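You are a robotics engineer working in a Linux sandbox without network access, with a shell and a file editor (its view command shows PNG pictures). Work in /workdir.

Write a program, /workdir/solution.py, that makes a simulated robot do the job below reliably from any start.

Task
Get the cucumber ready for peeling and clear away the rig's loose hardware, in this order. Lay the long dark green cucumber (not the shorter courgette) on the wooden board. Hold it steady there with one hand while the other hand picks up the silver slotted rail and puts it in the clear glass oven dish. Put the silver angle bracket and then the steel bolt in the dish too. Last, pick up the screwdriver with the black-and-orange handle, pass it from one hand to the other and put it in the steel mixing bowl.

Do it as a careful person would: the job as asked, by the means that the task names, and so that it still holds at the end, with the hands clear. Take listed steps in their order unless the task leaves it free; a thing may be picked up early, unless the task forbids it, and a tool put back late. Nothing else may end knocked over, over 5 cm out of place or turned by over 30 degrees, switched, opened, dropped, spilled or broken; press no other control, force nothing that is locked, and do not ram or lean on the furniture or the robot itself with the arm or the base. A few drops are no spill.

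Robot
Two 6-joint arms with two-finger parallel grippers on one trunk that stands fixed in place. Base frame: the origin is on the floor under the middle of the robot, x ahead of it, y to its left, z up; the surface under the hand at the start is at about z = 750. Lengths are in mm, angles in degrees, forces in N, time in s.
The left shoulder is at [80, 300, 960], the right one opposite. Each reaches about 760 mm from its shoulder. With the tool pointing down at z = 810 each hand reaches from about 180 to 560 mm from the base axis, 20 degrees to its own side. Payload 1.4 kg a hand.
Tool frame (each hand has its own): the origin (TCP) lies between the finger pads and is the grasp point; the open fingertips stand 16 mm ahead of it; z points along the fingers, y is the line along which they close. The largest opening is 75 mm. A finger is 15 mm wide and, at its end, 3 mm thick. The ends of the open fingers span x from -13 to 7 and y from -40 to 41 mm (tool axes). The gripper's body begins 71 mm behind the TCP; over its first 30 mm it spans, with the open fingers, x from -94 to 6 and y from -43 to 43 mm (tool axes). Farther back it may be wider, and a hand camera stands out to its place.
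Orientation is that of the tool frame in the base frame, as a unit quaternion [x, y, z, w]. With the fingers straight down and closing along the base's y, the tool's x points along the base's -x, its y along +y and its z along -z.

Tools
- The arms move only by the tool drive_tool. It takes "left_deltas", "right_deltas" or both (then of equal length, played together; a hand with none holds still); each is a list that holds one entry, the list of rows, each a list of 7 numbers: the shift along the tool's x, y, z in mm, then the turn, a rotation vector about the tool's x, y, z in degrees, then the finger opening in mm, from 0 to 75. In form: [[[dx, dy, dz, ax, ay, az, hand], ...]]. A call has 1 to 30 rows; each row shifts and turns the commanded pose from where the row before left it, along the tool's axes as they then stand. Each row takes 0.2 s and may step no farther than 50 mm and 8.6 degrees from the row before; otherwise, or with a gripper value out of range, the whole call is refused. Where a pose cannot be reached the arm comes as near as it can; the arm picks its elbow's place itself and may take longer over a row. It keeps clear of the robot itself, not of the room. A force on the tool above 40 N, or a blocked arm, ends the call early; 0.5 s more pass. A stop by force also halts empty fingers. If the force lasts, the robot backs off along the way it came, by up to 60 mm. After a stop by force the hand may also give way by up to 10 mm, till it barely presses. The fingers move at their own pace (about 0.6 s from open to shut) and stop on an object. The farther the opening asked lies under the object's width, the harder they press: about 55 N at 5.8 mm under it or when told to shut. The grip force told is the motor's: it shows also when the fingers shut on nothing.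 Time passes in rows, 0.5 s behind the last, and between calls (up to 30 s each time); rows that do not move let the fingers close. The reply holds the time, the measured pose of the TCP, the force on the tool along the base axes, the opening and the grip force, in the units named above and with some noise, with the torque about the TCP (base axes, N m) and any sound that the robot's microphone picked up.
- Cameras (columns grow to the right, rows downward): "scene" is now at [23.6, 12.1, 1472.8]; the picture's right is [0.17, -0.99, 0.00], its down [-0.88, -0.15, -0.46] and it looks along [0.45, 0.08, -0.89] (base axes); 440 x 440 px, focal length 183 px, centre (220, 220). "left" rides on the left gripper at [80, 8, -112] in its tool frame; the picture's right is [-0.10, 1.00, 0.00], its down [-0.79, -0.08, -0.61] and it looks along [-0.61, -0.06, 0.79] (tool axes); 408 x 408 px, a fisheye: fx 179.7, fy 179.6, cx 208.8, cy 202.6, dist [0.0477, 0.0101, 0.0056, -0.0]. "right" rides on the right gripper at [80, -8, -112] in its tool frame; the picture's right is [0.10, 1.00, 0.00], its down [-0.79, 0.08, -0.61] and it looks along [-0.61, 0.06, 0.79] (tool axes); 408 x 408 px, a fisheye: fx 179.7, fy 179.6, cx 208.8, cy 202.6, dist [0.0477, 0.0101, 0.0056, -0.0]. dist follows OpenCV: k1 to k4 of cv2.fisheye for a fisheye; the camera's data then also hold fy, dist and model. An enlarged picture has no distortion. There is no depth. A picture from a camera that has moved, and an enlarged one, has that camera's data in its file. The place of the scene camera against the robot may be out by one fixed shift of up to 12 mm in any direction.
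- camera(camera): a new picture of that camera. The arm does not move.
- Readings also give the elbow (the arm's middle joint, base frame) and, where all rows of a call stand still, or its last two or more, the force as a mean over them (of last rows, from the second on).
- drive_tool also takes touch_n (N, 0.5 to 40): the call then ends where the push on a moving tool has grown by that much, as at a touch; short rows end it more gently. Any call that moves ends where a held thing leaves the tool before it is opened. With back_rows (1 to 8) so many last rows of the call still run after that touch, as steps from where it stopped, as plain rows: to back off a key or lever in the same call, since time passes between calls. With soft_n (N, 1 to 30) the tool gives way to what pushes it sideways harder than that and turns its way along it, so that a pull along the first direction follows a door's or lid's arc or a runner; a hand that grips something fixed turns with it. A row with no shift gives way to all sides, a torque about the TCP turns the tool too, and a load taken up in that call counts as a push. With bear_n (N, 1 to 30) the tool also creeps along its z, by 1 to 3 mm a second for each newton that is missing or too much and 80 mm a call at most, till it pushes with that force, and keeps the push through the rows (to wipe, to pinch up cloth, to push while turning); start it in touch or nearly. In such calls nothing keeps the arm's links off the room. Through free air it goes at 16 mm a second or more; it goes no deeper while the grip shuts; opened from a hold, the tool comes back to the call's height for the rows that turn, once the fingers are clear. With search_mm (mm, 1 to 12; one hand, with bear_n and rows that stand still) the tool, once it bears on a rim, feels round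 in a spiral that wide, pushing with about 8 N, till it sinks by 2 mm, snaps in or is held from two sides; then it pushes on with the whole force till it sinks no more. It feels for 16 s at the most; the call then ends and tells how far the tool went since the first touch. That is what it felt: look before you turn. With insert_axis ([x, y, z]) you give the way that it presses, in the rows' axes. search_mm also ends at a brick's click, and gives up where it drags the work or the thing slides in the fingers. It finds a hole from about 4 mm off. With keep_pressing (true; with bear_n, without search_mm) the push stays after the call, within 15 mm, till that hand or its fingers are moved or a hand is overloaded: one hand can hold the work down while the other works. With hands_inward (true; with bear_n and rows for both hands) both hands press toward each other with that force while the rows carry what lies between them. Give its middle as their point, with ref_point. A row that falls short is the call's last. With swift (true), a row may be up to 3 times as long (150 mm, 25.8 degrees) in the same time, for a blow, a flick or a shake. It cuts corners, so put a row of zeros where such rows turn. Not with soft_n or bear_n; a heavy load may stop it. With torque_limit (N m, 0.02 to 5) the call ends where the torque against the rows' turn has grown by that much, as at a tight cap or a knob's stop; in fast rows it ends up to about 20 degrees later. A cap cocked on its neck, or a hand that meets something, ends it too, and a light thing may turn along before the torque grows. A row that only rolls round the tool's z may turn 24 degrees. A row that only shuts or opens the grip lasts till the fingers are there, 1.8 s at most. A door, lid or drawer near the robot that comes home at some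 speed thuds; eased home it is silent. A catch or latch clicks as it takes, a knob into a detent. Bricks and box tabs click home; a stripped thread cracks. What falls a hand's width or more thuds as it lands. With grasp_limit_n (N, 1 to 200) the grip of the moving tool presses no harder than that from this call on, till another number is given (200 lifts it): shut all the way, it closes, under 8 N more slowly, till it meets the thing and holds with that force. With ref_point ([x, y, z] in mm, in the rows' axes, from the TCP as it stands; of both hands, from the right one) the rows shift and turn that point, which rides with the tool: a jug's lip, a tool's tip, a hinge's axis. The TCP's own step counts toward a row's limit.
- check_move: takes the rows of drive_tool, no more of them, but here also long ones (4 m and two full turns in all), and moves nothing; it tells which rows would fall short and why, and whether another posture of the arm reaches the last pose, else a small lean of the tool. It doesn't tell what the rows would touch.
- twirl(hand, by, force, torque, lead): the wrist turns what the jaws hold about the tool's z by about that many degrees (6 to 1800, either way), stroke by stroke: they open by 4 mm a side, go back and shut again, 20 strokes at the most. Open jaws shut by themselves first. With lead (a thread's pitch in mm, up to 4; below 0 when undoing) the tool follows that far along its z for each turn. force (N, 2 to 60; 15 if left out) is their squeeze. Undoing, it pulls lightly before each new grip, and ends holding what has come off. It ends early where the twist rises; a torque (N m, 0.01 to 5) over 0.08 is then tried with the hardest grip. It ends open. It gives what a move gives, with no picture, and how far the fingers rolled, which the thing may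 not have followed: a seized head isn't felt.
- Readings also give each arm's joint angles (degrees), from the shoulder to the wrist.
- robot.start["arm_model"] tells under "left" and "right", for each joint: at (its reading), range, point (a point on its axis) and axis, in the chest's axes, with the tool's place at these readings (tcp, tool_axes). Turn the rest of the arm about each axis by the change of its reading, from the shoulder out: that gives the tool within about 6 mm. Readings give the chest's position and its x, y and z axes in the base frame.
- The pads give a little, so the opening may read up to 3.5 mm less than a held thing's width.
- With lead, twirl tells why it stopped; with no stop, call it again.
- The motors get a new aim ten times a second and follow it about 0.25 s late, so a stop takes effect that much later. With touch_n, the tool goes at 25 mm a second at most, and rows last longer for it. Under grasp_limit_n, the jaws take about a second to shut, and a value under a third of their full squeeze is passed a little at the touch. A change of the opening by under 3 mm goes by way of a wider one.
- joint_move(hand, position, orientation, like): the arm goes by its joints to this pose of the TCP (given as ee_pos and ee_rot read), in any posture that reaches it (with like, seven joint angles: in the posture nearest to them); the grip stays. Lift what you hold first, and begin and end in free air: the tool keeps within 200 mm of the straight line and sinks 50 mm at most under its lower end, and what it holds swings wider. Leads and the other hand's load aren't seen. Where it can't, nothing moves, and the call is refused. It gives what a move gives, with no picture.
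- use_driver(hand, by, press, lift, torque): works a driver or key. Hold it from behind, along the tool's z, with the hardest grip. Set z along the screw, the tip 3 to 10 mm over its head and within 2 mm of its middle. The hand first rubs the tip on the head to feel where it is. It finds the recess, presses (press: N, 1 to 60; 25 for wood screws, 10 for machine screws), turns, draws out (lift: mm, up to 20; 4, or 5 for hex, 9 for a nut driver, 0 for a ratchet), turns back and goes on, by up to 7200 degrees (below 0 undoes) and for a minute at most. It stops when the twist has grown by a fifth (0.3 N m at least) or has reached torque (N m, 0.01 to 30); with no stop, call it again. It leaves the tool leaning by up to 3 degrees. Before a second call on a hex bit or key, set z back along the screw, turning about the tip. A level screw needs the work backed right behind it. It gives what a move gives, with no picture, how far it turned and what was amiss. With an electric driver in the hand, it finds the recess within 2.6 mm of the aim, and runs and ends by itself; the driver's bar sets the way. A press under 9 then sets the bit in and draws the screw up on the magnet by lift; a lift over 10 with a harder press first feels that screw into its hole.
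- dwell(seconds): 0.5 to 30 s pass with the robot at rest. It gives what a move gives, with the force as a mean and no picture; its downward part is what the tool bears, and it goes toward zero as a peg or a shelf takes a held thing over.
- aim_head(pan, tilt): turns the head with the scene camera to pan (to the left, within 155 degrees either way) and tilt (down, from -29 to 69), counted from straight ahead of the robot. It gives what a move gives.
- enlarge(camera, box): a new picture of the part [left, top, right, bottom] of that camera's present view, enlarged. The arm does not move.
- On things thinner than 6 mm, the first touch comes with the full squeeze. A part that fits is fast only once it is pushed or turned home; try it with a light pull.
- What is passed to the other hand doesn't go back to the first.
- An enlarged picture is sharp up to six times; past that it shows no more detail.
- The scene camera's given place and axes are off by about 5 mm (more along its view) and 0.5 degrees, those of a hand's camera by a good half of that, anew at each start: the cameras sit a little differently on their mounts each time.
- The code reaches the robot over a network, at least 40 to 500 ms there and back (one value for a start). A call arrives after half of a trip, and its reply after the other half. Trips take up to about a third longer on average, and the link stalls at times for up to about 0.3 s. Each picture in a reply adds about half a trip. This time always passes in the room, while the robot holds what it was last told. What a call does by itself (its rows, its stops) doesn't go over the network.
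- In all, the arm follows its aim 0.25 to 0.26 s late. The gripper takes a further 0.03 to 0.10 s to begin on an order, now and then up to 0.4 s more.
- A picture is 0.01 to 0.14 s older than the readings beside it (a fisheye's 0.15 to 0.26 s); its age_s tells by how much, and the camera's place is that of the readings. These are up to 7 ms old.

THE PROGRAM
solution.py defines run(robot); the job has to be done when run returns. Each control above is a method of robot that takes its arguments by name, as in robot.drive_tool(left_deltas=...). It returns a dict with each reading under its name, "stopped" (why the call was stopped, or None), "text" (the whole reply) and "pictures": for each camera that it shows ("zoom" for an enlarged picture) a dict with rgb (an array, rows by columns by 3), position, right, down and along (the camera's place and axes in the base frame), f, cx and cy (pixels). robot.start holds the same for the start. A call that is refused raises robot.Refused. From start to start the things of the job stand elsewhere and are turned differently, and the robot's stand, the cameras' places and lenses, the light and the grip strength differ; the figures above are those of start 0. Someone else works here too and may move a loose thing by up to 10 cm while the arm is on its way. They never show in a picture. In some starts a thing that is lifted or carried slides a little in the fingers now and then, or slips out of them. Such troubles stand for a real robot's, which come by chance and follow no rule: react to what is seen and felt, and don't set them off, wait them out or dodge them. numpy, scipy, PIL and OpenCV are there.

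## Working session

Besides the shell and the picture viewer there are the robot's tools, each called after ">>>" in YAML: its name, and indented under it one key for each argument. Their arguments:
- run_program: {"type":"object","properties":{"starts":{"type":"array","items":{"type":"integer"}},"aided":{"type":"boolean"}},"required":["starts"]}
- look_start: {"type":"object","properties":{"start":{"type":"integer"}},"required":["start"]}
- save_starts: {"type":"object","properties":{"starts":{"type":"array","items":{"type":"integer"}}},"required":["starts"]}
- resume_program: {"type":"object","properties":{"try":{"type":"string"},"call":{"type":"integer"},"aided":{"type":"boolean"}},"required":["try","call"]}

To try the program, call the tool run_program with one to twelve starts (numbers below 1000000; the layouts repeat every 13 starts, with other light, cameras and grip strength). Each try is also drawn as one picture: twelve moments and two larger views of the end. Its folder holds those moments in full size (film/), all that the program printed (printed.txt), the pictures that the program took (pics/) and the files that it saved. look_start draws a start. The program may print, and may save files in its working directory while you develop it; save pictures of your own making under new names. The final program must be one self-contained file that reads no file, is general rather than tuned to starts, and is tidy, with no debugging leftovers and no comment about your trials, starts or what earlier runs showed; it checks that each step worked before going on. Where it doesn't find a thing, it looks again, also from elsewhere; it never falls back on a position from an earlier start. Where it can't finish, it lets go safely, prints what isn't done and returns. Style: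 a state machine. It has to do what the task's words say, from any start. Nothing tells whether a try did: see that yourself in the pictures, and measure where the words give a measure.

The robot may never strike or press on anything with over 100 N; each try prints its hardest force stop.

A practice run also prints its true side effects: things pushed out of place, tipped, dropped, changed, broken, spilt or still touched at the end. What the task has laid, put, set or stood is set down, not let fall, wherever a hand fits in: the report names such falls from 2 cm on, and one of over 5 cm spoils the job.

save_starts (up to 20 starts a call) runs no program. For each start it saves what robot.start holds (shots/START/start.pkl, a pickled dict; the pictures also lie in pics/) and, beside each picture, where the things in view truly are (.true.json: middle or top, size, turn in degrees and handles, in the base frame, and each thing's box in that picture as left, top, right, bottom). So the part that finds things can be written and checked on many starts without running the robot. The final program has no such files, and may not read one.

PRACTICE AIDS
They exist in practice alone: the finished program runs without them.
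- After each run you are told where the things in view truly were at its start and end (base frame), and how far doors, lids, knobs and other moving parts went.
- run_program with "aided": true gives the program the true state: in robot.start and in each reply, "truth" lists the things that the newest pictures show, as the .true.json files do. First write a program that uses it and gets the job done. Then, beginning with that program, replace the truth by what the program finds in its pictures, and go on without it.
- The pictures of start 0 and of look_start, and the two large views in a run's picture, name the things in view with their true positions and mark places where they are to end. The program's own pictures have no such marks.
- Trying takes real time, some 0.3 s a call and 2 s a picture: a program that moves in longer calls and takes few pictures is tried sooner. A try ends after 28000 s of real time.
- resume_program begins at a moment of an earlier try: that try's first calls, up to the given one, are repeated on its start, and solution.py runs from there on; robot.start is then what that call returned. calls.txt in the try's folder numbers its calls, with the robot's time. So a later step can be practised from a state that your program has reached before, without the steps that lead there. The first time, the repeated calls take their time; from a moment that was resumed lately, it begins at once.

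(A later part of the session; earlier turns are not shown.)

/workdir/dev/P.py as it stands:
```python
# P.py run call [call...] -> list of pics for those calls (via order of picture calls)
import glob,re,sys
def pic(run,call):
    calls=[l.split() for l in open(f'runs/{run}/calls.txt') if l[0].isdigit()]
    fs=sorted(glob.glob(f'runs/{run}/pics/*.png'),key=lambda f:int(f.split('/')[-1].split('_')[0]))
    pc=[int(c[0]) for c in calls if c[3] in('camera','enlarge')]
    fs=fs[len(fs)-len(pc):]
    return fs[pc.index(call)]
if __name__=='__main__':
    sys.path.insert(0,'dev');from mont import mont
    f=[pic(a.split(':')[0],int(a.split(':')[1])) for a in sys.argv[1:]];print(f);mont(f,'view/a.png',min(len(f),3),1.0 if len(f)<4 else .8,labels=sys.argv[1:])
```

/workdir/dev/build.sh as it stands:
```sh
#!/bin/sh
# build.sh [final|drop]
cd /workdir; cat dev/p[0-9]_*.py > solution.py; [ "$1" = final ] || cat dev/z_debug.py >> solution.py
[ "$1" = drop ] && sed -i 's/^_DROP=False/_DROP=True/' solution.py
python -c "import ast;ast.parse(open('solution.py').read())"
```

View /workdir/runs/023_start95/film.png

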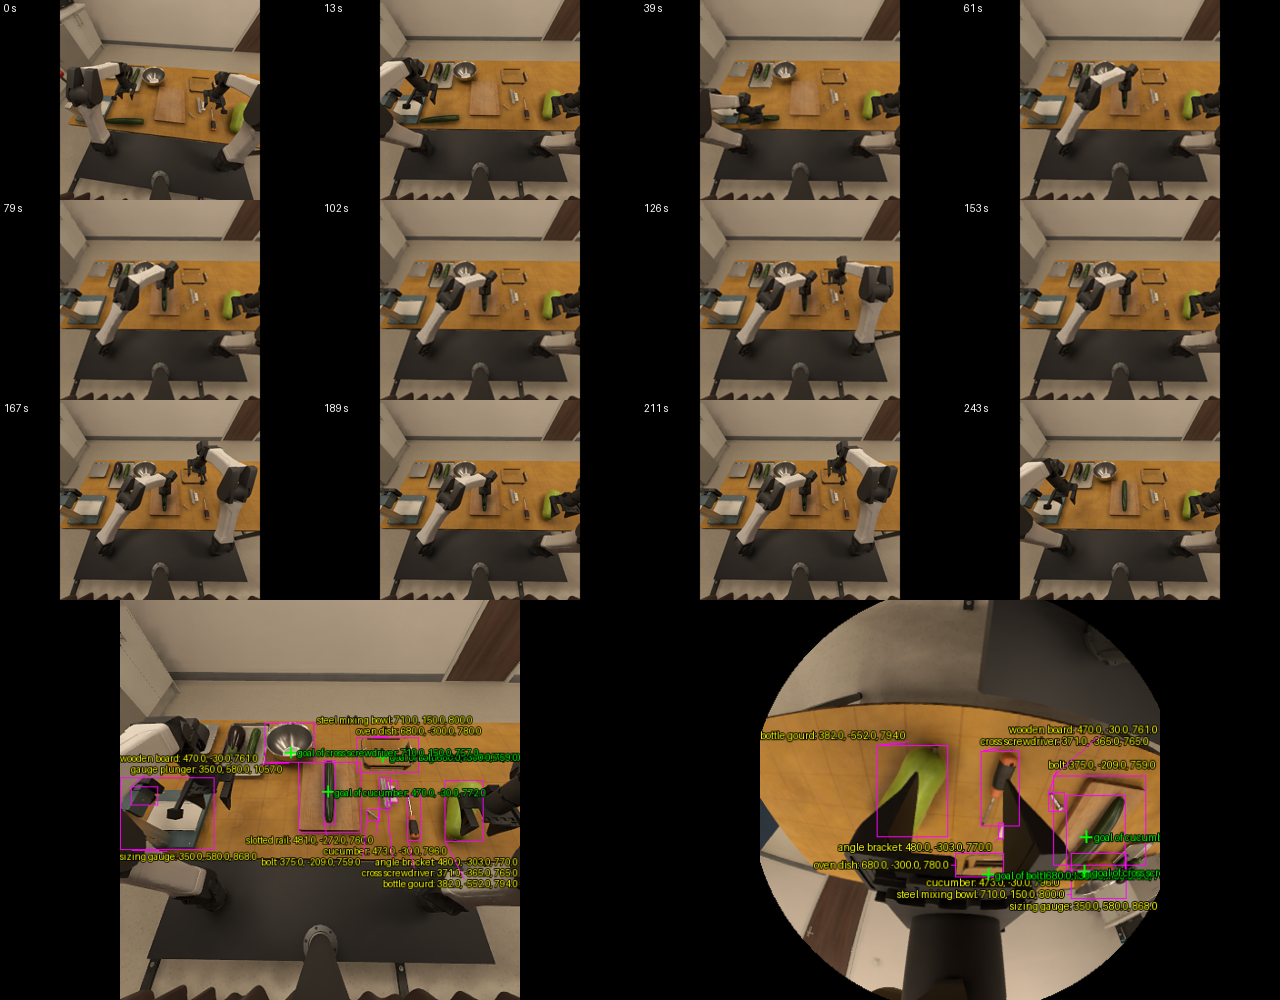

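```bash
cd /workdir && python dev/P.py 022_start82:79 023_start95:75 023_start95:79 023_start95:83 023_start95:87 023_start95:91 023_start95:95 023_start95:99 023_start95:110 >/dev/null; cat dev/z_debug.py; sed -n '/^class Room/,/^# ------/p' solution.py
```

```text
# ======== development logging only
import time as _time, pickle as _pickle, traceback as _tb
from PIL import Image as _Image
np.set_printoptions(precision=1,suppress=True,linewidth=220)
_LOG=open('log.txt','w');_S={'truth':{},'clock':0,'n':0,'maps':0}
def log(*a): print(f"[{_S['n']} {_S['clock']:.0f}s cpu{_time.process_time():.0f}]",*a,file=_LOG,flush=True)
_N={'cucumber':('cucumber',0),'board':('wooden board',0),'rail':('slotted rail',90),'bracket':('angle bracket',90),'bolt':('bolt',0),'screwdriver':('cross screwdriver',0),'bowl':('steel mixing bowl',0),'dish':('oven dish',0),'gourd':('bottle gourd',0),'gauge':('sizing gauge',90)}
def _truth(r):
    t=r.get('truth')
    if t is None: return
    for x in (t if isinstance(t,list) else t.get('things',[])):
        o=_S['truth'].get(x['name'])
        if o and 'centre' in x and _S.get('held')!=x['name'] and np.linalg.norm(np.subtract(o['centre'],x['centre']))>8: log('   TRUTH moved',x['name'],o['centre'],'->',x['centre'],x.get('yaw'),x.get('tilt'))
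        _S['truth'][x['name']]=x
_DROP=False
def _drop(r,k):
    # fault injection for testing the recovery: let go once in mid-carry
    key=[x for x in k if x.endswith('_deltas')][0];arm=_S['job'].arms[key[:-7]];rows=k[key][0]
    if not arm.load or len(rows)<4 or not np.any(np.array(rows)[:,:6]): return None
    rng=_S.setdefault('rng',np.random.default_rng(int(r.start['pictures']['scene']['rgb'].sum())));tag=(arm.name,arm.load.shape.name)
    left=_S.setdefault('drops',{});left[tag]=left.get(tag,int(rng.choice([0,1,1,2,3,99],p=[.15,.2,.2,.1,.05,.3])))-1
    if left[tag]!=-1: return None
    cut=int(len(rows)*rng.uniform(.3,1))+1;r.drive_tool(**{key:[rows[:cut]]});a=r.drive_tool(**{key:[[[0.]*6+[min(75.,arm.width+16)]]*3]})
    log('   TEXT DROP',tag,np.round(a[arm.name+'_ee_pos']));_S['n']+=2
    a=dict(r.drive_tool(**{key:[[[0.]*7]*3]}));a['stopped']='dropped for a test' if a[arm.name+'_width']<.5 else None
    if not a['stopped'] and cut<len(rows): _S['n']+=1;return r.drive_tool(**{key:[rows[cut:]]})
    return a
class _Robot:
    def __init__(s,r): s.r=r;s.start=r.start;s.Refused=r.Refused;_pickle.dump({a:b for a,b in r.start.items() if a not in('truth','pictures','text')},_DRV);_truth(r.start)
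    def __getattr__(s,n):
        def call(**k):
            r=(_DROP and n=='drive_tool' and _drop(s.r,k)) or getattr(s.r,n)(**k);_S['n']+=1;_S['clock']=r.get('clock',_S['clock']);_truth(r)
            if r.get('stopped'): log('   STOP',r['stopped'],r.get('left_force'),r.get('right_force'))
            if n=='drive_tool':
                _S['last']=r
                _pickle.dump(dict(k=k,r={a:b for a,b in r.items() if a not in('truth','pictures','text')},load={a.name:a.load.shape.name for a in _S['job'].arms.values() if a.load}),_DRV);_DRV.flush()
                for line in r['text'].split('\n'):
                    if any(w in line.lower() for w in('sound','short','heard','reach')): log('   TEXT',line[:220])
            return r
        return call
def _d(p):
    z=p.R[:,2];return f'{p.p.round()} lean{np.degrees(np.arccos(np.clip(-z[2],-1,1))):.0f} yaw{bearing(-p.R[:,0]):.0f}'
def _off():
    j=_S['job'];b=_S['truth'].get('sizing gauge') or _S['truth'].get('bottle gourd')
    if 'off' not in _S and j.head.phase is not None and 'steel mixing bowl' in _S['truth']:
        b=np.array(_S['truth']['steel mixing bowl']['centre'][:2])-[710,200];_S['off']=np.r_[(j.head.phase-np.array([-50.,0])-b+50)%100-50,0]
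    return _S.get('off',np.zeros(3))
def _err(t):
    x=_S['truth'].get(_N[t.shape.name][0])
    if not x: return ''
    mid=t.pose.to_world((t.shape.low+t.shape.high)/2);e=(mid-np.array(x['centre'])-_off());p=t.shape.period or 1e-9
    return f"err {(e@t.pose.R).round()} yaw {(bearing(t.pose.R[:,0])-x['yaw']-_N[t.shape.name][1]+p/2)%p-p/2:.0f} tilt {x.get('tilt')}/{np.degrees(np.arccos(np.clip(t.pose.R[2,2],-1,1))):.0f}"
def _wrap(c,n,after=None,before=None):
    f=getattr(c,n) if not isinstance(c,dict) else c[n]
    def g(*a,**k):
        if before: before(*a,**k)
        r=f(*a,**k)
        if after: after(r,*a,**k)
        return r
    if isinstance(c,dict): c[n]=g
    else: setattr(c,n,g)
for _s in State:
    if _s is not State.DONE: _wrap(Job,_s.name.lower(),before=lambda j,n=_s.name:(_S.update(job=j),log('==',n,j.errand.shape.name)))
def _save(ch,things,tag):
    im=np.clip(ch.image*(150/max(np.median(ch.image[ch.seen][:,0]) if ch.seen.any() else 1,1)),0,255).astype(np.uint8);im[~ch.seen]//=2
    for t in things:
        for c in t.clouds(): cv2.polylines(im,[cv2.convexHull(np.round(ch.pixels(c)).astype(np.int32))],True,(0,255,255),1)
    _Image.fromarray(im[::-1,::-1]).save(f"m{_S['n']:03d}_{tag}.jpg",quality=88)
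def _noticed(r,room,shape,charts,*a,**k):
    t=room.things.get(shape);_dump(room,shape,charts,a,k,_S['before'])
    if r or t:
        v,m=judge([Matcher(c,shape,room.obstacles(shape)) for c in charts],t.pose);log('  notice',shape.name,r,t.pose.p.round(),f'{bearing(t.pose.R[:,0]):.0f} v{v:.2f} m{m:.2f}',_err(t))
    else: log('  notice',shape.name,'NONE')
    if not r or charts[0].seen.shape[0]<750 or shape is BOLT: _save(charts[0],room.things.values(),shape.name if charts[0].seen.shape[0]<750 else 'wide')
_wrap(Room,'notice',_noticed,lambda room,*a,**k:_S.update(before={s:Thing(s,t.pose) for s,t in room.things.items()}))
def _moved(r,arm,goal,*a,**k):
    if a==(8,) and np.linalg.norm(goal.p-arm.pose.p)<3: return
    e=goal.step_to(arm.pose);log('  ',arm.name,'glide',goal.p.round(),'err',e[:3],np.degrees(np.linalg.norm(e[3:])).round(1),'F',_S['last'][arm.name+'_force'])
_wrap(Arm,'glide',_moved)
_wrap(Arm,'feel_way',lambda r,arm,g:log('  ',arm.name,'feel',g.p.round(),'left',round(r,1),'err',g.step_to(arm.pose)[:3]))
def _travelled(r,j,arm,goal):
    log('  ',arm.name,'travel',_d(goal),'err',goal.step_to(arm.pose)[:3],'q',np.degrees(arm.joints).round())
_wrap(Job,'travel',_travelled)
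def _gripped(r,arm,*a):
    log('  ',arm.name,'grip',round(arm.opening),'->',arm.width,_S['last'][arm.name+'_grasp_force']);_S.update(held=_N[_S['job'].errand.shape.name][0] if arm.opening==0 or any(a.load for a in _S['job'].arms.values()) else None)
_wrap(Arm,'open',_gripped);_wrap(Arm,'shut',_gripped)
_wrap(Map,'weigh',before=lambda m,im,t:m.__dict__.update(image=im,table=t))
def _dump(room,shape,charts,a,k,before):
    pk=lambda T:{s.name:(t.pose.p,t.pose.R) for s,t in T.items()}
    for c in charts:
        if not hasattr(c,'file'):
            _S['maps']+=1;c.file=f"c{_S['maps']:03d}.npz";np.savez_compressed(c.file,image=np.round(c.image).clip(0,255).astype(np.uint8),seen=c.seen,eye=c.eye,origin=c.origin,table=c.table)
    _pickle.dump(dict(n=_S['n'],shape=shape.name,files=[c.file for c in charts],a=a,k=k,before=pk(before),after=pk(room.things),truth=dict(_S['truth']),off=_off()),_NOT);_NOT.flush()
_NOT=open('notices.pkl','wb');_DRV=open('drives.pkl','wb')
def _pre(arm,ph): _S['pre']=arm.pose
def _looked(r,arm,ph):
    e=_S['pre'].step_to(arm.pose);log('  ',arm.name,'look',e[:3],np.degrees(e[3:]),('held '+_err(arm.held())) if arm.load else '')
_wrap(Arm,'look',_looked,_pre)
_wrap(Arm,'find_fingertips',lambda r,arm:log('  ',arm.name,'tips',arm.mount_known,arm.mount.p))
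def _sl0(j,arm): _S['pre']=arm.load.pose
_wrap(Job,'find_slide',lambda r,j,arm:log('   slide',_S['pre'].step_to(arm.load.pose)*[1,1,1,57,57,57],_err(arm.held())),_sl0)
_wrap(Job,'descend',lambda r,j,arm,t,g:log('   descend',r,_d(g),'at',t.pose.to_local(g.p).round(),_err(t)))
_wrap(Job,'still_there',lambda r,*a:r or log('   still_there False'))
_wrap(Job,'set_down',before=lambda j,arm,g,lay:log('   set_down',_d(g),'low',((g@arm.load.pose).to_world(arm.load.shape.skin)[:,2].min()).round(1)))
_wrap(globals(),'route',lambda r,*a,**k:log('   route',[len(l) for l in r]))
_oi=Trouble.__init__
Trouble.__init__=lambda s,*a:(_oi(s,*a),log('!! TROUBLE',*a))[0]
def run(robot):
    try: Job(_Robot(robot)).run()
    except Exception: log(_tb.format_exc());raise
    log('END')
class Room:
    """Where the things were last seen."""

    MIDDLE = np.array([540.0, 0.0, TABLE])

    def __init__(self):
        self.things = {}

    def obstacles(self, but=None):
        return [thing for shape, thing in self.things.items() if shape is not but] + [TRUNK]

    def lies_at(self, shape, host):
        return shape in self.things and self.host_at(self.things[shape].pose.p) is host

    def host_at(self, place):
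        """The board, dish or bowl at a place, if any."""
        for shape, (_, half) in FLOORS.items():
            if shape in self.things and (abs(self.things[shape].pose.to_local([*place[:2], TABLE])[:2]) < half).all():
                return shape
        return None

    def ground(self, place):
        host = self.host_at(place)
        return TABLE + (FLOORS[host][0] if host else 0)

    def site(self, host):
        return self.things[host].pose.raised(FLOORS[host][0])

    def notice(self, shape, charts, centre, radius, least_shift=0.0, forget=True, sight=0.3):
        """Look for a shape in the maps and note where it is. Returns whether it was seen.

        A thing that has not shifted by least_shift keeps its pose; one that has gone is forgotten."""
        known = self.things.get(shape)
        matchers = [Matcher(chart, shape, self.obstacles(shape)) for chart in charts]
        pose = locate(matchers, self.ground if shape in GRIPS else lambda place: TABLE,
                      centre, radius, known and known.pose, sight)
        if pose is None:
            if forget and known and judge(matchers, known.pose)[0] > 0.6:
                del self.things[shape]
            return False
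        if known and shape.period < 360 and pose.R[:, 0] @ known.pose.R[:, 0] < 0:
            pose = pose @ upright(0, 0, 0, 180)
        if known and gap_between(known.pose, pose, shape.reach * bool(shape.period)) < least_shift:
            return True
        if known and shape in FLOORS:
            for other in self.things.values():
                if other.shape in GRIPS and self.host_at(other.pose.p) is shape:
                    other.pose = pose @ known.pose.inverse() @ other.pose
        self.things[shape] = Thing(shape, pose)
        return True


def gap_between(first, second, arm=100.0):
    """How far two poses are apart in mm, counting a turn as the way it makes at the end of an arm."""
    step = first.step_to(second)
    return np.linalg.norm(step[:3]) + arm * np.linalg.norm(step[3:])


# ---------------------------------------------------------------- the job
```

View /workdir/view/a.png

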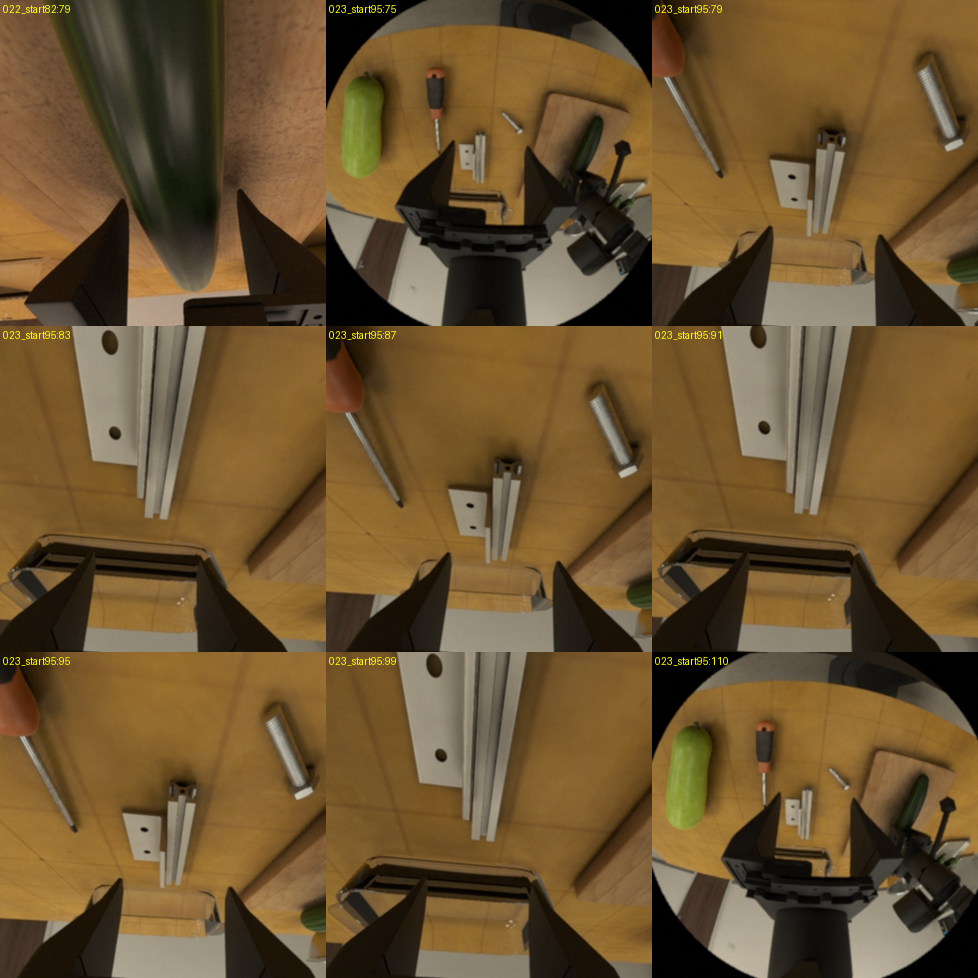

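```bash
cd /workdir && dev/build.sh
```

```text
(no output)
```

>>> run_program:
  starts: [95]
  aided: true

```text
start 95: the program ran to its end; ended at 446 s after 286 calls; force stops 0; side effects: none; picture: runs/024_start95/film.png
truly, at the start (base frame, mm): cucumber middle [264.0, 308.0, 774.0], turned 96.0 degrees; board top [470.0, -30.0, 772.0], turned 180.0 degrees; slotted rail middle [481.0, -272.0, 760.0], turned 90.0 degrees; oven dish middle [680.0, -300.0, 780.0], turned 90.0 degrees; angle bracket middle [480.0, -303.0, 770.0], turned 90.0 degrees; bolt middle [375.0, -209.0, 759.0], turned -132.0 degrees; cross screwdriver middle [371.0, -365.0, 765.0], turned -5.0 degrees; steel mixing bowl middle [710.0, 150.0, 800.0], turned 90.0 degrees; bottle gourd middle [382.0, -552.0, 794.0], turned 151.0 degrees; sizing gauge middle [350.0, 580.0, 868.0], turned 90.0 degrees; wooden board middle [470.0, -30.0, 761.0], turned 180.0 degrees; gauge plunger middle [350.0, 580.0, 1057.0], slid to -0.0 (shut 0.0, open 123.0); produce tray middle [740.0, 385.0, 759.0], turned -179.0 degrees; courgette middle [750.0, 345.0, 776.0], turned 178.0 degrees; aubergine middle [740.0, 425.0, 794.0], turned -177.0 degrees
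truly, at the end (base frame, mm): cucumber middle [474.0, -34.0, 796.0], turned 179.0 degrees; board top [470.0, -30.0, 772.0], turned 180.0 degrees; slotted rail middle [710.0, -308.0, 766.0], turned 11.0 degrees; oven dish middle [680.0, -300.0, 780.0], turned 90.0 degrees; angle bracket middle [660.0, -354.0, 776.0], turned 107.0 degrees; cross screwdriver middle [728.0, 184.0, 812.0], turned 71.0 degrees; steel mixing bowl middle [710.0, 150.0, 800.0], turned 90.0 degrees; bottle gourd middle [382.0, -552.0, 794.0], turned 151.0 degrees; gauge plunger middle [350.0, 580.0, 1057.0], slid to -0.0 (shut 0.0, open 123.0); sizing gauge middle [350.0, 580.0, 868.0], turned 90.0 degrees; wooden board middle [470.0, -30.0, 761.0], turned 180.0 degrees
truly, parts that move: gauge plunger slides from 0 (shut) to 123 (open) mm: -0 at the start, -0 to -0 on the way, -0 at the end
Setback: the bolt slipped out of the right hand.
The job is done.
```

```bash
cd /workdir && grep -E "notice|==|TROUBLE|right travel|right look" runs/024_start95/log.txt | cut -c1-150 | head -110
```

```text
[2 1s cpu0] == SURVEY cucumber
[20 12s cpu4]   notice board True [469. -31. 750.] 0 v1.00 m0.98 err [-3.  1.  0.] yaw 0 tilt 0/0
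[20 12s cpu4]   notice bowl True [712. 149. 750.] 0 v1.00 m1.00 err [0. 1. 2.] yaw 0 tilt 0/0
[20 12s cpu4]   notice dish True [ 679. -299.  750.] 90 v1.00 m0.87 err [3. 3. 0.] yaw 0 tilt 0/0
[20 12s cpu4]   notice gauge True [353. 585. 750.] 3 v0.38 m0.84 err [ 1.  6. 90.] yaw 3 tilt 0/0
[20 12s cpu4]   notice gourd NONE
[20 12s cpu5]   notice cucumber True [265. 310. 750.] 96 v1.00 m0.94 err [1. 1. 0.] yaw 0 tilt 0/0
[20 12s cpu6]   notice screwdriver True [ 372. -368.  750.] -7 v1.00 m0.84 err [-1. -1.  1.] yaw -2 tilt 0/0
[20 12s cpu6]   notice rail True [ 482. -274.  750.] 0 v1.00 m0.98 err [-1. -0.  0.] yaw 0 tilt 0/0
[20 12s cpu6]   notice bracket True [ 482. -304.  750.] 180 v1.00 m0.97 err [ 0. -0.  0.] yaw 0 tilt 0/0
[20 12s cpu6]   notice bolt True [ 376. -211.  750.] -136 v1.00 m0.72 err [ 1. -1. -0.] yaw -4 tilt 0/0
[20 12s cpu6]   notice gourd NONE
[20 12s cpu8]   notice cucumber True [266. 310. 750.] 96 v1.00 m0.94 err [1. 0. 0.] yaw 0 tilt 0/0
[20 12s cpu8] == FIND cucumber
[20 12s cpu8] == PICK cucumber
[24 29s cpu9]   notice cucumber True [265. 310. 750.] 96 v0.92 m0.92 err [2. 1. 0.] yaw 0 tilt 0/0
[35 47s cpu10] == PLACE cucumber
[39 54s cpu10]   notice board True [469. -31. 750.] 0 v0.55 m0.97 err [-3.  1.  0.] yaw 0 tilt 0/0
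[53 77s cpu10] == CHECK cucumber
[55 77s cpu11]   notice cucumber True [474. -34. 772.] 180 v0.90 m0.96 err [-1.  0.  0.] yaw 1 tilt 0/0
[55 77s cpu11] == FIND rail
[55 77s cpu11] == HOLD rail
[59 81s cpu12]   notice cucumber True [470. -35. 772.] 180 v0.91 m0.95 err [3. 1. 0.] yaw 1 tilt 0/0
[59 81s cpu12]   notice bolt False [ 376. -211.  750.] -136 v0.00 m0.10 err [ 1. -1. -0.] yaw -4 tilt 0/0
[77 108s cpu13] == PICK rail
[78 111s cpu13]    right travel [ 340. -260.  920.] lean0 yaw-0 err [0.6 3.2 2.6] q [  7.  13. 103.  64.  89.   7.]
[79 111s cpu13]    right look [ 1.7 -0.5  1. ] [ 0.2 -3.4 -1.8] 
[79 111s cpu13]   notice gourd True [ 397. -563.  750.] 152 v0.40 m0.98 err [-16.   3.   6.] yaw 1 tilt 4/0
[80 115s cpu14]    right travel [ 418. -274.  839.] lean36 yaw0 err [-0.7 -1.8 -0.7] q [  5.  12. 132.   4.  93.   2.]
[82 117s cpu14]    right look [ 0.2  1.6 -2.3] [-0.   0.3 -0.4] 
[83 117s cpu14]   notice rail True [ 483. -275.  750.] -0 v0.73 m0.98 err [ 0. -2.  0.] yaw -0 tilt 0/0
[83 117s cpu14]   notice screwdriver True [ 372. -368.  750.] -7 v0.39 m0.79 err [-1. -1.  1.] yaw -2 tilt 0/0
[83 117s cpu15]   notice bracket True [ 483. -306.  750.] 180 v0.90 m0.97 err [-1.  1.  0.] yaw 0 tilt 0/0
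[92 130s cpu15]    right look [0. 0. 0.] [0. 0. 0.] 
[94 132s cpu15] == PLACE rail
[96 140s cpu16]    right travel [ 689. -250.  868.] lean45 yaw-104 err [0.2 0.4 5.1] q [  9.  63.  43.  44. 121.  92.]
[97 140s cpu16]    right look [-2.7  0.9 -2.8] [-0.   0.2  0.2] held err [-1. -0.  4.] yaw 4 tilt 36/36
[98 140s cpu16]   notice dish True [ 679. -299.  750.] 90 v0.42 m0.96 err [3. 3. 0.] yaw 0 tilt 0/0
[111 162s cpu16] == CHECK rail
[112 162s cpu16]    right look [-0.2 -0.  -0.1] [-0. -0.  0.] 
[113 162s cpu17]   notice rail True [ 712. -306.  756.] -78 v0.84 m0.99 err [-3.  1.  0.] yaw 1 tilt 0/0
[116 173s cpu17] == FIND bracket
[116 173s cpu17] == PICK bracket
[117 180s cpu18]    right travel [ 505. -288.  849.] lean36 yaw-0 err [ 1.2  0.2 -1.9] q [  2.  26. 109.  12.  91.   1.]
[119 181s cpu18]    right look [0.9 0.8 0.3] [-0. -0.  0.] 
[120 181s cpu18]   notice bracket True [ 482. -305.  750.] -180 v1.00 m0.92 err [ 0. -0.  0.] yaw 0 tilt 0/0
[120 181s cpu18]   notice screwdriver False [ 372. -368.  750.] -7 v0.04 m0.77 err [-1. -1.  1.] yaw -2 tilt 0/0
[130 195s cpu18]    right look [ 0.1 -0.9  1.2] [ 0.1 -0.1  0. ] 
[132 197s cpu18] == PLACE bracket
[134 202s cpu18]    right travel [ 674. -330.  861.] lean44 yaw33 err [0.7 2.7 5.7] q [  3.  60.  49.  32. 102. -28.]
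[135 202s cpu19]    right look [-1.1  0.1 -1.8] [0.1 0.2 0. ] held err [ 1. -1.  0.] yaw -1 tilt 26/26
[136 202s cpu19]   notice dish True [ 679. -299.  750.] 90 v0.56 m0.93 err [3. 3. 0.] yaw 0 tilt 0/0
[149 224s cpu19] == CHECK bracket
[150 224s cpu19]    right look [ 0.2  0.9 -0.5] [-0.   0.   0.2] 
[151 224s cpu20]   notice bracket True [ 661. -356.  756.] -163 v0.79 m0.97 err [ 1. -0.  0.] yaw -0 tilt 0/0
[151 224s cpu20] == FIND bolt
[151 224s cpu20] == PICK bolt
[152 232s cpu21]    right travel [ 376. -211.  837.] lean36 yaw44 err [ 0.  -0.8 -0.4] q [  9.   8. 136.   8.  70. -32.]
[154 233s cpu21]    right look [ 1.2 -3.1 -1.2] [-0.4  0.2 -0.1] 
[155 233s cpu22]   notice bolt True [ 375. -213.  750.] -130 v1.00 m0.80 err [ 3.  0. -0.] yaw 2 tilt 0/0
[167 250s cpu22]    right look [ 0.3 -0.1  1.1] [ 0. -0.  0.] 
[169 252s cpu22] == PLACE bolt
[170 255s cpu22] !! TROUBLE the bolt slipped out of the right hand
[170 255s cpu22] == RECOVER bolt
[173 262s cpu22]    right travel [ 230. -450.  950.] lean0 yaw-0 err [ 0.2  0.2 -0.1] q [-33.  -1. 113.  70.  89. -34.]
[173 262s cpu22] == FIND bolt
[173 262s cpu22]    right travel [ 230. -450.  950.] lean0 yaw-0 err [ 0.2  0.2 -0.1] q [-33.  -1. 113.  70.  89. -34.]
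[180 262s cpu24]   notice board True [470. -31. 750.] -0 v0.82 m0.97 err [-2.  1.  0.] yaw -0 tilt 0/0
[180 262s cpu24]   notice bowl True [712. 149. 750.] 0 v1.00 m1.00 err [0. 1. 2.] yaw 0 tilt 0/0
[180 262s cpu24]   notice dish True [ 679. -299.  750.] 90 v0.94 m0.86 err [3. 3. 0.] yaw 0 tilt 0/0
[180 262s cpu24]   notice gauge True [353. 584. 750.] 2 v0.38 m0.87 err [ 1.  6. 90.] yaw 2 tilt 0/0
[180 262s cpu25]   notice gourd True [ 391. -559.  750.] 151 v0.51 m0.94 err [-9.  2.  6.] yaw -0 tilt 4/0
[180 262s cpu25]   notice cucumber True [473. -36. 772.] 179 v1.00 m0.95 err [1. 1. 0.] yaw 0 tilt 0/0
[180 262s cpu26]   notice screwdriver True [ 372. -368.  750.] -7 v1.00 m0.85 err [-1. -1.  1.] yaw -2 tilt 0/0
[180 262s cpu26]   notice bolt True [ 360. -203.  750.] -124 v1.00 m0.72 err [ 1. -2.  4.] yaw -2 tilt 172/0
[180 262s cpu26] == PICK bolt
[181 274s cpu27]    right travel [ 360. -203.  837.] lean36 yaw56 err [-1.3 -1.  -2.3] q [ 10.   7. 137.  12.  64. -42.]
[183 275s cpu28]    right look [ 0.3  0.1 -0.5] [-0.2  0.1 -0.1] 
[184 275s cpu28]   notice bolt True [ 361. -205.  750.] -123 v1.00 m0.86 err [ 2. -0.  4.] yaw -1 tilt 172/0
[197 293s cpu28]    right look [ 0.1 -0.2  0.4] [ 0. -0.  0.] 
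[199 295s cpu28] == PLACE bolt
[201 302s cpu29]    right travel [ 650. -299.  850.] lean36 yaw-0 err [-0.2  3.   1.3] q [ 0. 58. 52. 37. 89. -1.]
[202 302s cpu29]    right look [0. 0. 0.] [0. 0. 0.] held err [0. 3. 3.] yaw -2 tilt 173/0
[203 302s cpu29]   notice dish True [ 679. -299.  750.] 90 v0.64 m0.90 err [3. 3. 0.] yaw 0 tilt 0/0
[216 324s cpu29] == CHECK bolt
[217 324s cpu30]    right look [0. 0. 0.] [0. 0. 0.] 
[218 324s cpu30]   notice bolt True [ 652. -299.  756.] -180 v0.53 m0.89 err [-0.  2.  3.] yaw -1 tilt 172/0
[218 324s cpu30] == FIND screwdriver
[218 324s cpu30] == PICK screwdriver
[219 333s cpu34]    right travel [ 306. -359.  839.] lean12 yaw-7 err [ 2.9 -0.   0.7] q [-12.   6. 132.  32.  88.  -6.]
[221 335s cpu34]    right look [-0.2  4.  -0.8] [ 0.6 -0.3 -0.1] 
[222 335s cpu35]   notice screwdriver True [ 373. -367.  750.] -6 v1.00 m0.83 err [ 0. -0.  1.] yaw -1 tilt 0/0
[233 351s cpu35]    right look [-0.1 -0.2  0.5] [ 0.1 -0.1 -0. ] 
[235 353s cpu35] == HAND_OVER screwdriver
[240 370s cpu38]    right travel [334. 195. 851.] lean80 yaw-16 err [1.7 4.  0.6] q [ 49.  55. 109. -60.  66.  82.]
[241 370s cpu38]    right look [0. 0. 0.] [0. 0. 0.] held err [-2.  4. -4.] yaw -1 tilt 81/80
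[258 404s cpu40]    right travel [ 230. -450.  950.] lean0 yaw-0 err [3.7 0.3 3.9] q [-33.  -0. 111.  72.  90. -34.]
[258 404s cpu40] == PLACE screwdriver
[263 413s cpu41]   notice bowl True [712. 149. 750.] 0 v0.71 m1.00 err [0. 1. 2.] yaw 0 tilt 0/0
[277 437s cpu41] == CHECK screwdriver
[279 443s cpu42] == REVIEW screwdriver
[279 443s cpu42]    right travel [ 230. -450.  950.] lean0 yaw-0 err [3.7 0.3 3.9] q [-33.  -0. 111.  72.  90. -34.]
[286 443s cpu43]   notice board True [470. -31. 750.] -0 v1.00 m0.82 err [-2.  1.  0.] yaw -0 tilt 0/0
[286 443s cpu44]   notice bowl True [713. 149. 750.] 0 v0.90 m0.97 err [1. 1. 2.] yaw 0 tilt 0/0
[286 443s cpu44]   notice dish True [ 679. -299.  750.] 90 v0.91 m0.86 err [3. 3. 0.] yaw 0 tilt 0/0
[286 443s cpu44]   notice gauge True [353. 583. 750.] 2 v0.38 m0.88 err [ 1.  5. 90.] yaw 2 tilt 0/0
[286 443s cpu44]   notice gourd False [ 391. -559.  750.] 151 v0.30 m0.90 err [-9.  2.  6.] yaw -0 tilt 4/0
[286 443s cpu45]   notice cucumber True [472. -37. 772.] 179 v1.00 m0.95 err [3. 1. 0.] yaw 0 tilt 0/0
[286 443s cpu45]    right travel [ 230. -450.  950.] lean0 yaw-0 err [3.7 0.3 3.9] q [-33.  -0. 111.  72.  90. -34.]
[286 443s cpu45] == FINISH screwdriver
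```

```bash
cd /workdir && sed -n '/^class Head/,/def move/p' dev/p4_robot.py | cut -c1-130; sed -n '/^class Map/,/^Search = /p' dev/p3_vision.py; cat runs/023_start95/pics/$(ls runs/023_start95/pics | grep right.json | tail -1)
```

```text
class Head:
    """The scene camera, set right by the lines on the table."""

    TILES = [np.array([x, y, TABLE]) for x in (330, 650) for y in (-320, 0, 320)]

    def __init__(self, robot):
        self.robot, self.fix = robot, Pose()
        robot.aim_head(pan=0, tilt=60)
        self.whole = View(robot.camera(camera="scene")["pictures"]["scene"])
        self.phase = None

    def zoom(self, point, half=190):
        size = 2 * int(self.whole.focal[0] * half / self.whole.pose.to_local(point)[2])
        left, top = np.clip(self.whole.project(point) - size / 2, 0, self.whole.size - size).astype(int).tolist()
        reply = self.robot.enlarge(camera="scene", box=[left, top, left + size, top + size])
        return self.corrected(View(reply["pictures"]["zoom"]))

    def corrected(self, view):
        view.pose = self.fix @ view.pose
        return view

    def overview(self):
        """Pictures of the whole table. The first ones also find the camera's tilt and the grid's phase."""
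        views = [self.corrected(View(self.robot.camera(camera="scene")["pictures"]["scene"]))]
        views += [self.zoom(point) for point in self.TILES]
        if self.phase is None:
            found = [grid_marks(view, point, 260) for view, point in zip(views[1:], self.TILES)]
            rays, axis, weight = marks = [np.concatenate(part) for part in zip(*found)]
            pose = views[1].pose
            waves = weight[:, None] * np.exp(2j * np.pi * pose.to_world(rays) / PITCH)
            phase = np.array([np.angle(waves[axis == k, k].sum()) for k in (0, 1)]) * PITCH / 2 / np.pi
            step, _, _ = fit_grid(marks, pose, Pose(), phase, spread_of(30, 2))
            self.phase = phase - step[:2]
            self.fix = pose.nudged(np.r_[0, 0, step[2:]]) @ pose.inverse()
            views = [self.corrected(view) for view in views]
        return views


class Arm:
    """One arm with its hand and camera. All poses are true ones, as far as its pictures tell."""

    STILL = np.zeros((3, 6))
    DRIFT = np.diag(np.r_[np.zeros(6), 0.7, 0.7, 0.7, np.radians([0.1, 0.1, 0.1])] ** 2)

    def __init__(self, robot, name):
        self.robot, self.name, self.side = robot, name, 1 if name == "left" else -1
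        self.model = Kinematics(robot.start["arm_model"][name], robot.start["chest position"])
        self.doubt = np.diag(np.r_[np.radians([0.6, 0.6, 0.6, 4, 4, 4]), 12, 12, 8, np.radians([0.8] * 3)] ** 2)
        self.opening, self.sense = OPEN, np.zeros(6)
        self.load = None        # the Thing that it holds, in the tool frame
        self.read(robot.start)
        self.mount = self.model.as_read(self.joints).inverse() @ View(robot.start["pictures"][name]).pose
        self.mount_known, self.glimpses = False, []
        self.calibrated = False

    def read(self, reply):
        tool = Pose(reply[f"{self.name}_ee_pos"], Rotation.from_quat(reply[f"{self.name}_ee_rot"]).as_matrix())
        self.joints = self.model.refine(np.radians(reply[f"{self.name}_joint angles"])[Kinematics.JOINTS], tool)
        self.width = reply[f"{self.name}_width"]

    @property
    def pose(self):
        return self.model.true(self.joints)

    def held(self):
        return Thing(self.load.shape, self.pose @ self.load.pose)

    def body(self, joints=None):
        """The hand and the links as Things."""
        tool, corners = self.model.skeleton(self.joints if joints is None else joints)
        links = [capsule(start, end, 48) for start, end in itertools.pairwise(corners)]
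        return [Thing(hand_shape(round(self.width)), tool), Thing(Shape("arm", links), Pose())]

    def drive(self, rows, **options):
        rows = [[*map(float, row), float(self.opening)] for row in rows]
        try:
            reply = self.robot.drive_tool(**{f"{self.name}_deltas": [rows]}, **options)
        except self.robot.Refused as refusal:
            raise Trouble(f"a move of the {self.name} arm was refused: {refusal}") from refusal
        self.read(reply)
        return reply["stopped"]

    def open(self, opening=OPEN):
        self.load, self.opening = None, min(opening, OPEN)
        self.drive(self.STILL)

    def shut(self, grip):
        """Close the fingers as this Grip asks. Returns whether they have stopped on the thing."""
        self.opening = 0
        self.drive(self.STILL, grasp_limit_n=grip.squeeze)
        return grip.least < self.width < grip.most

    def check_load(self):
        if self.load and self.width < GRIPS[self.load.shape].least:
            name, self.load = self.load.shape.name, None
            raise Trouble(f"the {name} slipped out of the {self.name} hand")

    def reach(self, joints):
        """How far out from the shoulder the hand's weight hangs; the arm is the softer and stickier for it."""
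        return np.linalg.norm((self.model.as_read(joints).backed(60).p - self.model.points[1])[:2])

    def aim_for(self, joints):
        """The pose to command for these joints: each must be led by its friction, the way it last turned."""
        lead = np.radians([0.15, 0.22 + self.reach(joints) / 1000, 0.33, 0.3, 0.15, 0.2])
        return self.model.as_read(joints + lead * self.sense)

    def move(self, path, pace=32.0):
class Map:
    """Pictures from one place, laid out on the table's plane, with evidence for each colour."""

    def __init__(self, views, centre, half, step=1.0, in_the_way=()):
        points = table_points(centre, half, step)
        self.origin, self.step, self.eye = points[0, 0, :2], step, views[0].pose.p
        image = np.zeros(points.shape, np.float32)
        self.seen = np.zeros(points.shape[:2], bool)
        for view in views:
            colours, inside = view.sample(points)
            image[inside] = colours[inside]
            self.seen |= inside
        self.seen = cv2.erode(self.seen.astype(np.uint8), np.ones((5, 5))) > 0
        self.seen = self.cover(in_the_way, 12)
        table = table_colour(np.concatenate([view.rgb[::2, ::2].reshape(-1, 3) for view in views]))
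        if table is None:
            table, self.seen = np.ones(3, np.float32), np.zeros_like(self.seen)
        self.evidence = self.weigh(cv2.GaussianBlur(image, (0, 0), 0.8), table)

    def weigh(self, image, table):
        """For each kind of surface, how much each pixel looks like it, judged against the table's colour."""
        red, yellow = np.subtract(chroma(image), np.reshape(chroma(table), (2, 1, 1)))
        light = image[..., 1] / table[1]
        greenness = 0.45 * yellow - red
        grey = np.minimum((-0.49 - yellow) / 0.07, (0.07 - greenness) / 0.04)
        bare = soft((yellow + 0.2) / 0.06, (0.12 - abs(red)) / 0.04)
        wood = soft((0.14 - abs(yellow + 0.35)) / 0.05, (0.11 - abs(red + 0.05)) / 0.04, (light - 0.5) / 0.1)
        green = soft((greenness - 0.04) / 0.05, (-0.2 - red) / 0.05)
        dark = soft(grey, (0.72 - light) / 0.1)
        backdrop = cv2.morphologyEx(light, cv2.MORPH_CLOSE, np.ones((35, 35)))
        metal = soft(grey, (light - 0.68) / 0.1)
        teal = soft((-0.38 - red) / 0.05, (-0.7 - yellow) / 0.05)
        return {
            "bare": bare, "metal": metal, "dark": dark, "grey": soft(grey), "teal": teal,
            "steel": np.maximum(teal, metal),
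            "orange": np.maximum(soft((red - 0.09) / 0.05, (-0.12 - yellow) / 0.06), soft((red - 0.18) / 0.05)),
            "ground": np.maximum(wood, soft((yellow + 0.3) / 0.06, (0.2 - abs(red)) / 0.04)),
            "wood": np.maximum(wood, 0) - np.maximum(bare, 0),
            "green": np.maximum(soft(green, -teal, (1.0 - light) / 0.1), np.minimum(dark, 0)),
            "plant": soft(green, (light - 0.6) / 0.1),
            "line": np.clip((0.86 - light / (np.minimum(backdrop, 1.1) + 0.02)) / 0.15, 0, 1).astype(np.float32)}

    def pixels(self, points):
        """Column and row at which points above the table show."""
        stretch = (self.eye[2] - TABLE) / np.maximum(self.eye[2] - points[..., 2:], 20)
        return ((self.eye[:2] + (points[..., :2] - self.eye[:2]) * stretch - self.origin) / self.step)[..., ::-1]

    def place(self, pixel, height):
        flat = self.origin + self.step * np.asarray(pixel)[::-1]
        return self.eye[:2] + (flat - self.eye[:2]) * (self.eye[2] - height) / (self.eye[2] - TABLE)

    def cover(self, things, margin=2):
        """Which pixels are in sight and not taken up by these things."""
        taken = np.zeros(self.seen.shape, np.uint8)
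        for thing in things:
            for cloud in thing.clouds():
                if thing.shape in FLOORS and cloud[:, 2].max() < TABLE + 30:
                    continue        # a floor hides nothing that lies on it
                corners = np.round(self.pixels(cloud)).astype(np.int32)
                cv2.fillConvexPoly(taken, cv2.convexHull(corners), 1)
        return self.seen & (cv2.dilate(taken, np.ones((2 * margin + 1,) * 2)) == 0)

    def shows(self, colour, point):
        corner = np.round(self.pixels(point)).astype(int) - 3
        return window((self.evidence[colour] > 0) & self.seen, corner, (7, 7)).mean() > 0.3

    def over_table(self, place):
        """Whether a place lies within the bounds of the bare table that shows."""
        bare = cv2.erode(((self.evidence["bare"] > 0) & self.seen).astype(np.uint8), np.ones((5, 5)))
        left, top, width, height = cv2.boundingRect(bare)
        column, row = self.pixels(place)
        return left < column < left + width and top < row < top + height

    def blobs(self, colour, free, least, most):
        """The outlines of the patches of a colour with an area (mm2) in this range, largest first."""
        mask = ((self.evidence[colour] > 0) & free).astype(np.uint8)
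        mask = cv2.morphologyEx(mask, cv2.MORPH_CLOSE, np.ones((3, 3)))
        outlines = cv2.findContours(mask, cv2.RETR_EXTERNAL, cv2.CHAIN_APPROX_SIMPLE)[0]
        return sorted((o for o in outlines if least < cv2.contourArea(o) * self.step ** 2 < most),
                      key=cv2.contourArea, reverse=True)


class Matcher:
    """Scores poses of one shape against one map.

    There is a layer of evidence for each coloured block, and a last one for what surrounds it.
    Where the shape is shaded by a hand, its metal may be of any grey."""

    def __init__(self, chart, shape, others=(), shaded=False):
        self.chart, self.shape = chart, shape
        self.free = chart.cover(others)
        self.ground = chart.evidence["ground"] * self.free
        self.blocks = [block for block in shape.blocks if block.colour]
        if shape is DISH:
            self.layers = [chart.evidence["line"] * self.free, -0.5 * chart.evidence["line"] * self.free]
        else:
            colours = ["grey" if shaded and block.colour == "metal" else block.colour for block in self.blocks]
            self.layers = [chart.evidence[colour] * self.free for colour in colours]
            self.layers.append(0.7 * np.maximum(self.layers[0], 0))

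    def stencil(self, pose, shrink=1):
        """A picture of the shape that holds the number of a layer (from 1) in each pixel, and its corner."""
        def outline(cloud):
            return cv2.convexHull((self.chart.pixels(pose.to_world(cloud)) * 16 / shrink).astype(np.int32))

        if self.shape is DISH:
            patches = [(outline(DISH_HALO), 2), (outline(DISH_EDGE), 0)]
        else:
            eye = pose.to_local(self.chart.eye)
            far_first = sorted(enumerate(self.blocks, 1), key=lambda item: -item[1].distance(eye))
            patches = []
            for layer, block in far_first:
                if block.face is not block.cloud:
                    patches.append((outline(block.cloud), len(self.layers)))
                patches.append((outline(block.face), layer))
        corners = np.concatenate([patch[0][:, 0] for patch in patches]) // 16
        low = corners.min(0) - 10
        picture = np.zeros((corners.max(0) - low + 11)[::-1], np.uint8)
        for polygon, layer in patches:
            cv2.fillConvexPoly(picture, polygon - 16 * low, layer, shift=4)
        if self.shape is DISH:
            cv2.polylines(picture, [outline(DISH_RIM) - 16 * low], True, 1, 2 if shrink == 1 else 1, shift=4)
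        return picture, low

    def score(self, pose):
        picture, low = self.stencil(pose)
        return self.chart.step ** 2 * sum(float(window(layer, low, picture.shape)[picture == k].sum())
                                          for k, layer in enumerate(self.layers, 1))

    def tally(self, pose):
        """Areas for each block: the whole, what is in sight, and what shows its colour.

        Two more rows tell the same of a ring around the shape, for the shape's colour and for bare ground."""
        picture, low = self.stencil(pose)
        ring = cv2.dilate(picture, np.ones((19, 19))) > 0
        ring &= (cv2.dilate(picture, np.ones((7, 7))) == 0) & (self.shape is not DISH)
        parts = [picture == k for k in range(1, len(self.layers))] + [ring, ring]
        free = window(self.free, low, picture.shape)
        return self.chart.step ** 2 * np.array([
            (part.sum(), free[part].sum(), (window(layer, low, picture.shape)[part] > 0).sum())
            for part, layer in zip(parts, self.layers + [self.ground])], float)

    def sweep(self, centre, radius, turns, shrink):
        """The best pose on a coarse grid around a centre, for each turn: (score, pose)."""
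        small = [cv2.blur(layer, (shrink, shrink))[::shrink, ::shrink] for layer in self.layers]
        spacing = shrink * self.chart.step
        pad = (np.broadcast_to(radius, 2) / spacing).astype(int)
        top = centre[2] + self.shape.rise
        spacing *= (self.chart.eye[2] - top) / (self.chart.eye[2] - TABLE)
        found = []
        for yaw in turns:
            picture, low = self.stencil(upright(*centre, yaw), shrink)
            total = sum(cv2.matchTemplate(window(layer, low - pad[::-1], np.add(picture.shape, 2 * pad)),
                                          (picture == k).astype(np.float32), cv2.TM_CCORR)
                        for k, layer in enumerate(small, 1))
            x, y = centre[:2] + spacing * (np.array(np.unravel_index(total.argmax(), total.shape)) - pad)
            found.append((float(total.max()), upright(x, y, centre[2], yaw)))
        return found


def window(array, corner, shape):
    """A part of an array, with zeros where it reaches over the edge."""
    part = np.zeros(shape, array.dtype)
    top, left = max(corner[1], 0), max(corner[0], 0)
    inner = array[top:max(corner[1] + shape[0], 0), left:max(corner[0] + shape[1], 0)]
    part[top - corner[1]:, left - corner[0]:][:inner.shape[0], :inner.shape[1]] = inner
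    return part


def climb(score, start, steps, rounds=4):
    """Pattern search for the values with the highest score; the steps halve from round to round."""
    best, values = score(start), np.array(start, float)
    for scale in 0.5 ** np.arange(rounds):
        for _ in range(12):
            before = best
            for step in scale * np.r_[steps, -steps]:
                trial = score(values + step)
                if trial > best:
                    best, values = trial, values + step
            if best == before:
                break
    return best, values


def polish(matchers, pose):
    """The best upright pose near this one, and its score."""
    def at(values):
        return pose @ upright(values[0], values[1], 0, values[2])

    spin = min(4.0, 250 / matchers[0].shape.reach)
    steps = np.diag([3.0, 3.0, spin])[:3 if matchers[0].shape.period else 2]
    best, values = climb(lambda v: sum(m.score(at(v)) for m in matchers), np.zeros(3), steps)
    return best, at(values)


def judge(matchers, pose):
    """How much of a shape at this pose is in sight, and how well that looks like it (both 0 to 1)."""
    tallies = np.array([matcher.tally(pose) for matcher in matchers])
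    in_sight = (tallies[:, :-2, 1].sum(1) / tallies[:, :-2, 0].sum(1)).max()
    _, shown, coloured = tallies.sum(0).T
    *share, alike, ground = coloured / np.maximum(shown, 1)
    match = np.exp(np.average(np.log(np.maximum(share, 0.1)), weights=np.sqrt(shown[:-2]) + 1e-6))
    adrift = max(0.0, 0.45 - ground) if matchers[0].shape in GRIPS and shown[-1] > 100 else 0.0
    return in_sight, match - max(0.0, alike - 0.3) - adrift


# How each shape is searched for: the colour and area (mm2) of the patches that may hold it, how far
# from a patch's middle to look, the steps in degrees and pixels, how well it must match, and how
# much of it must be in sight where it was not seen before.
Search = collections.namedtuple("Search", "colour least most radius turn shrink match sight")
{"position": [325.9, -402.6, 1054.4], "right": [0.2188, 0.9756, -0.0141], "down": [0.6986, -0.1466, 0.7004], "along": [0.6813, -0.1631, -0.7137], "f": 179.7, "cx": 208.8, "cy": 202.6, "fy": 179.6, "dist": [0.0477, 0.0101, 0.0056, -0.0], "model": "fisheye", "age_s": 0.199}
```

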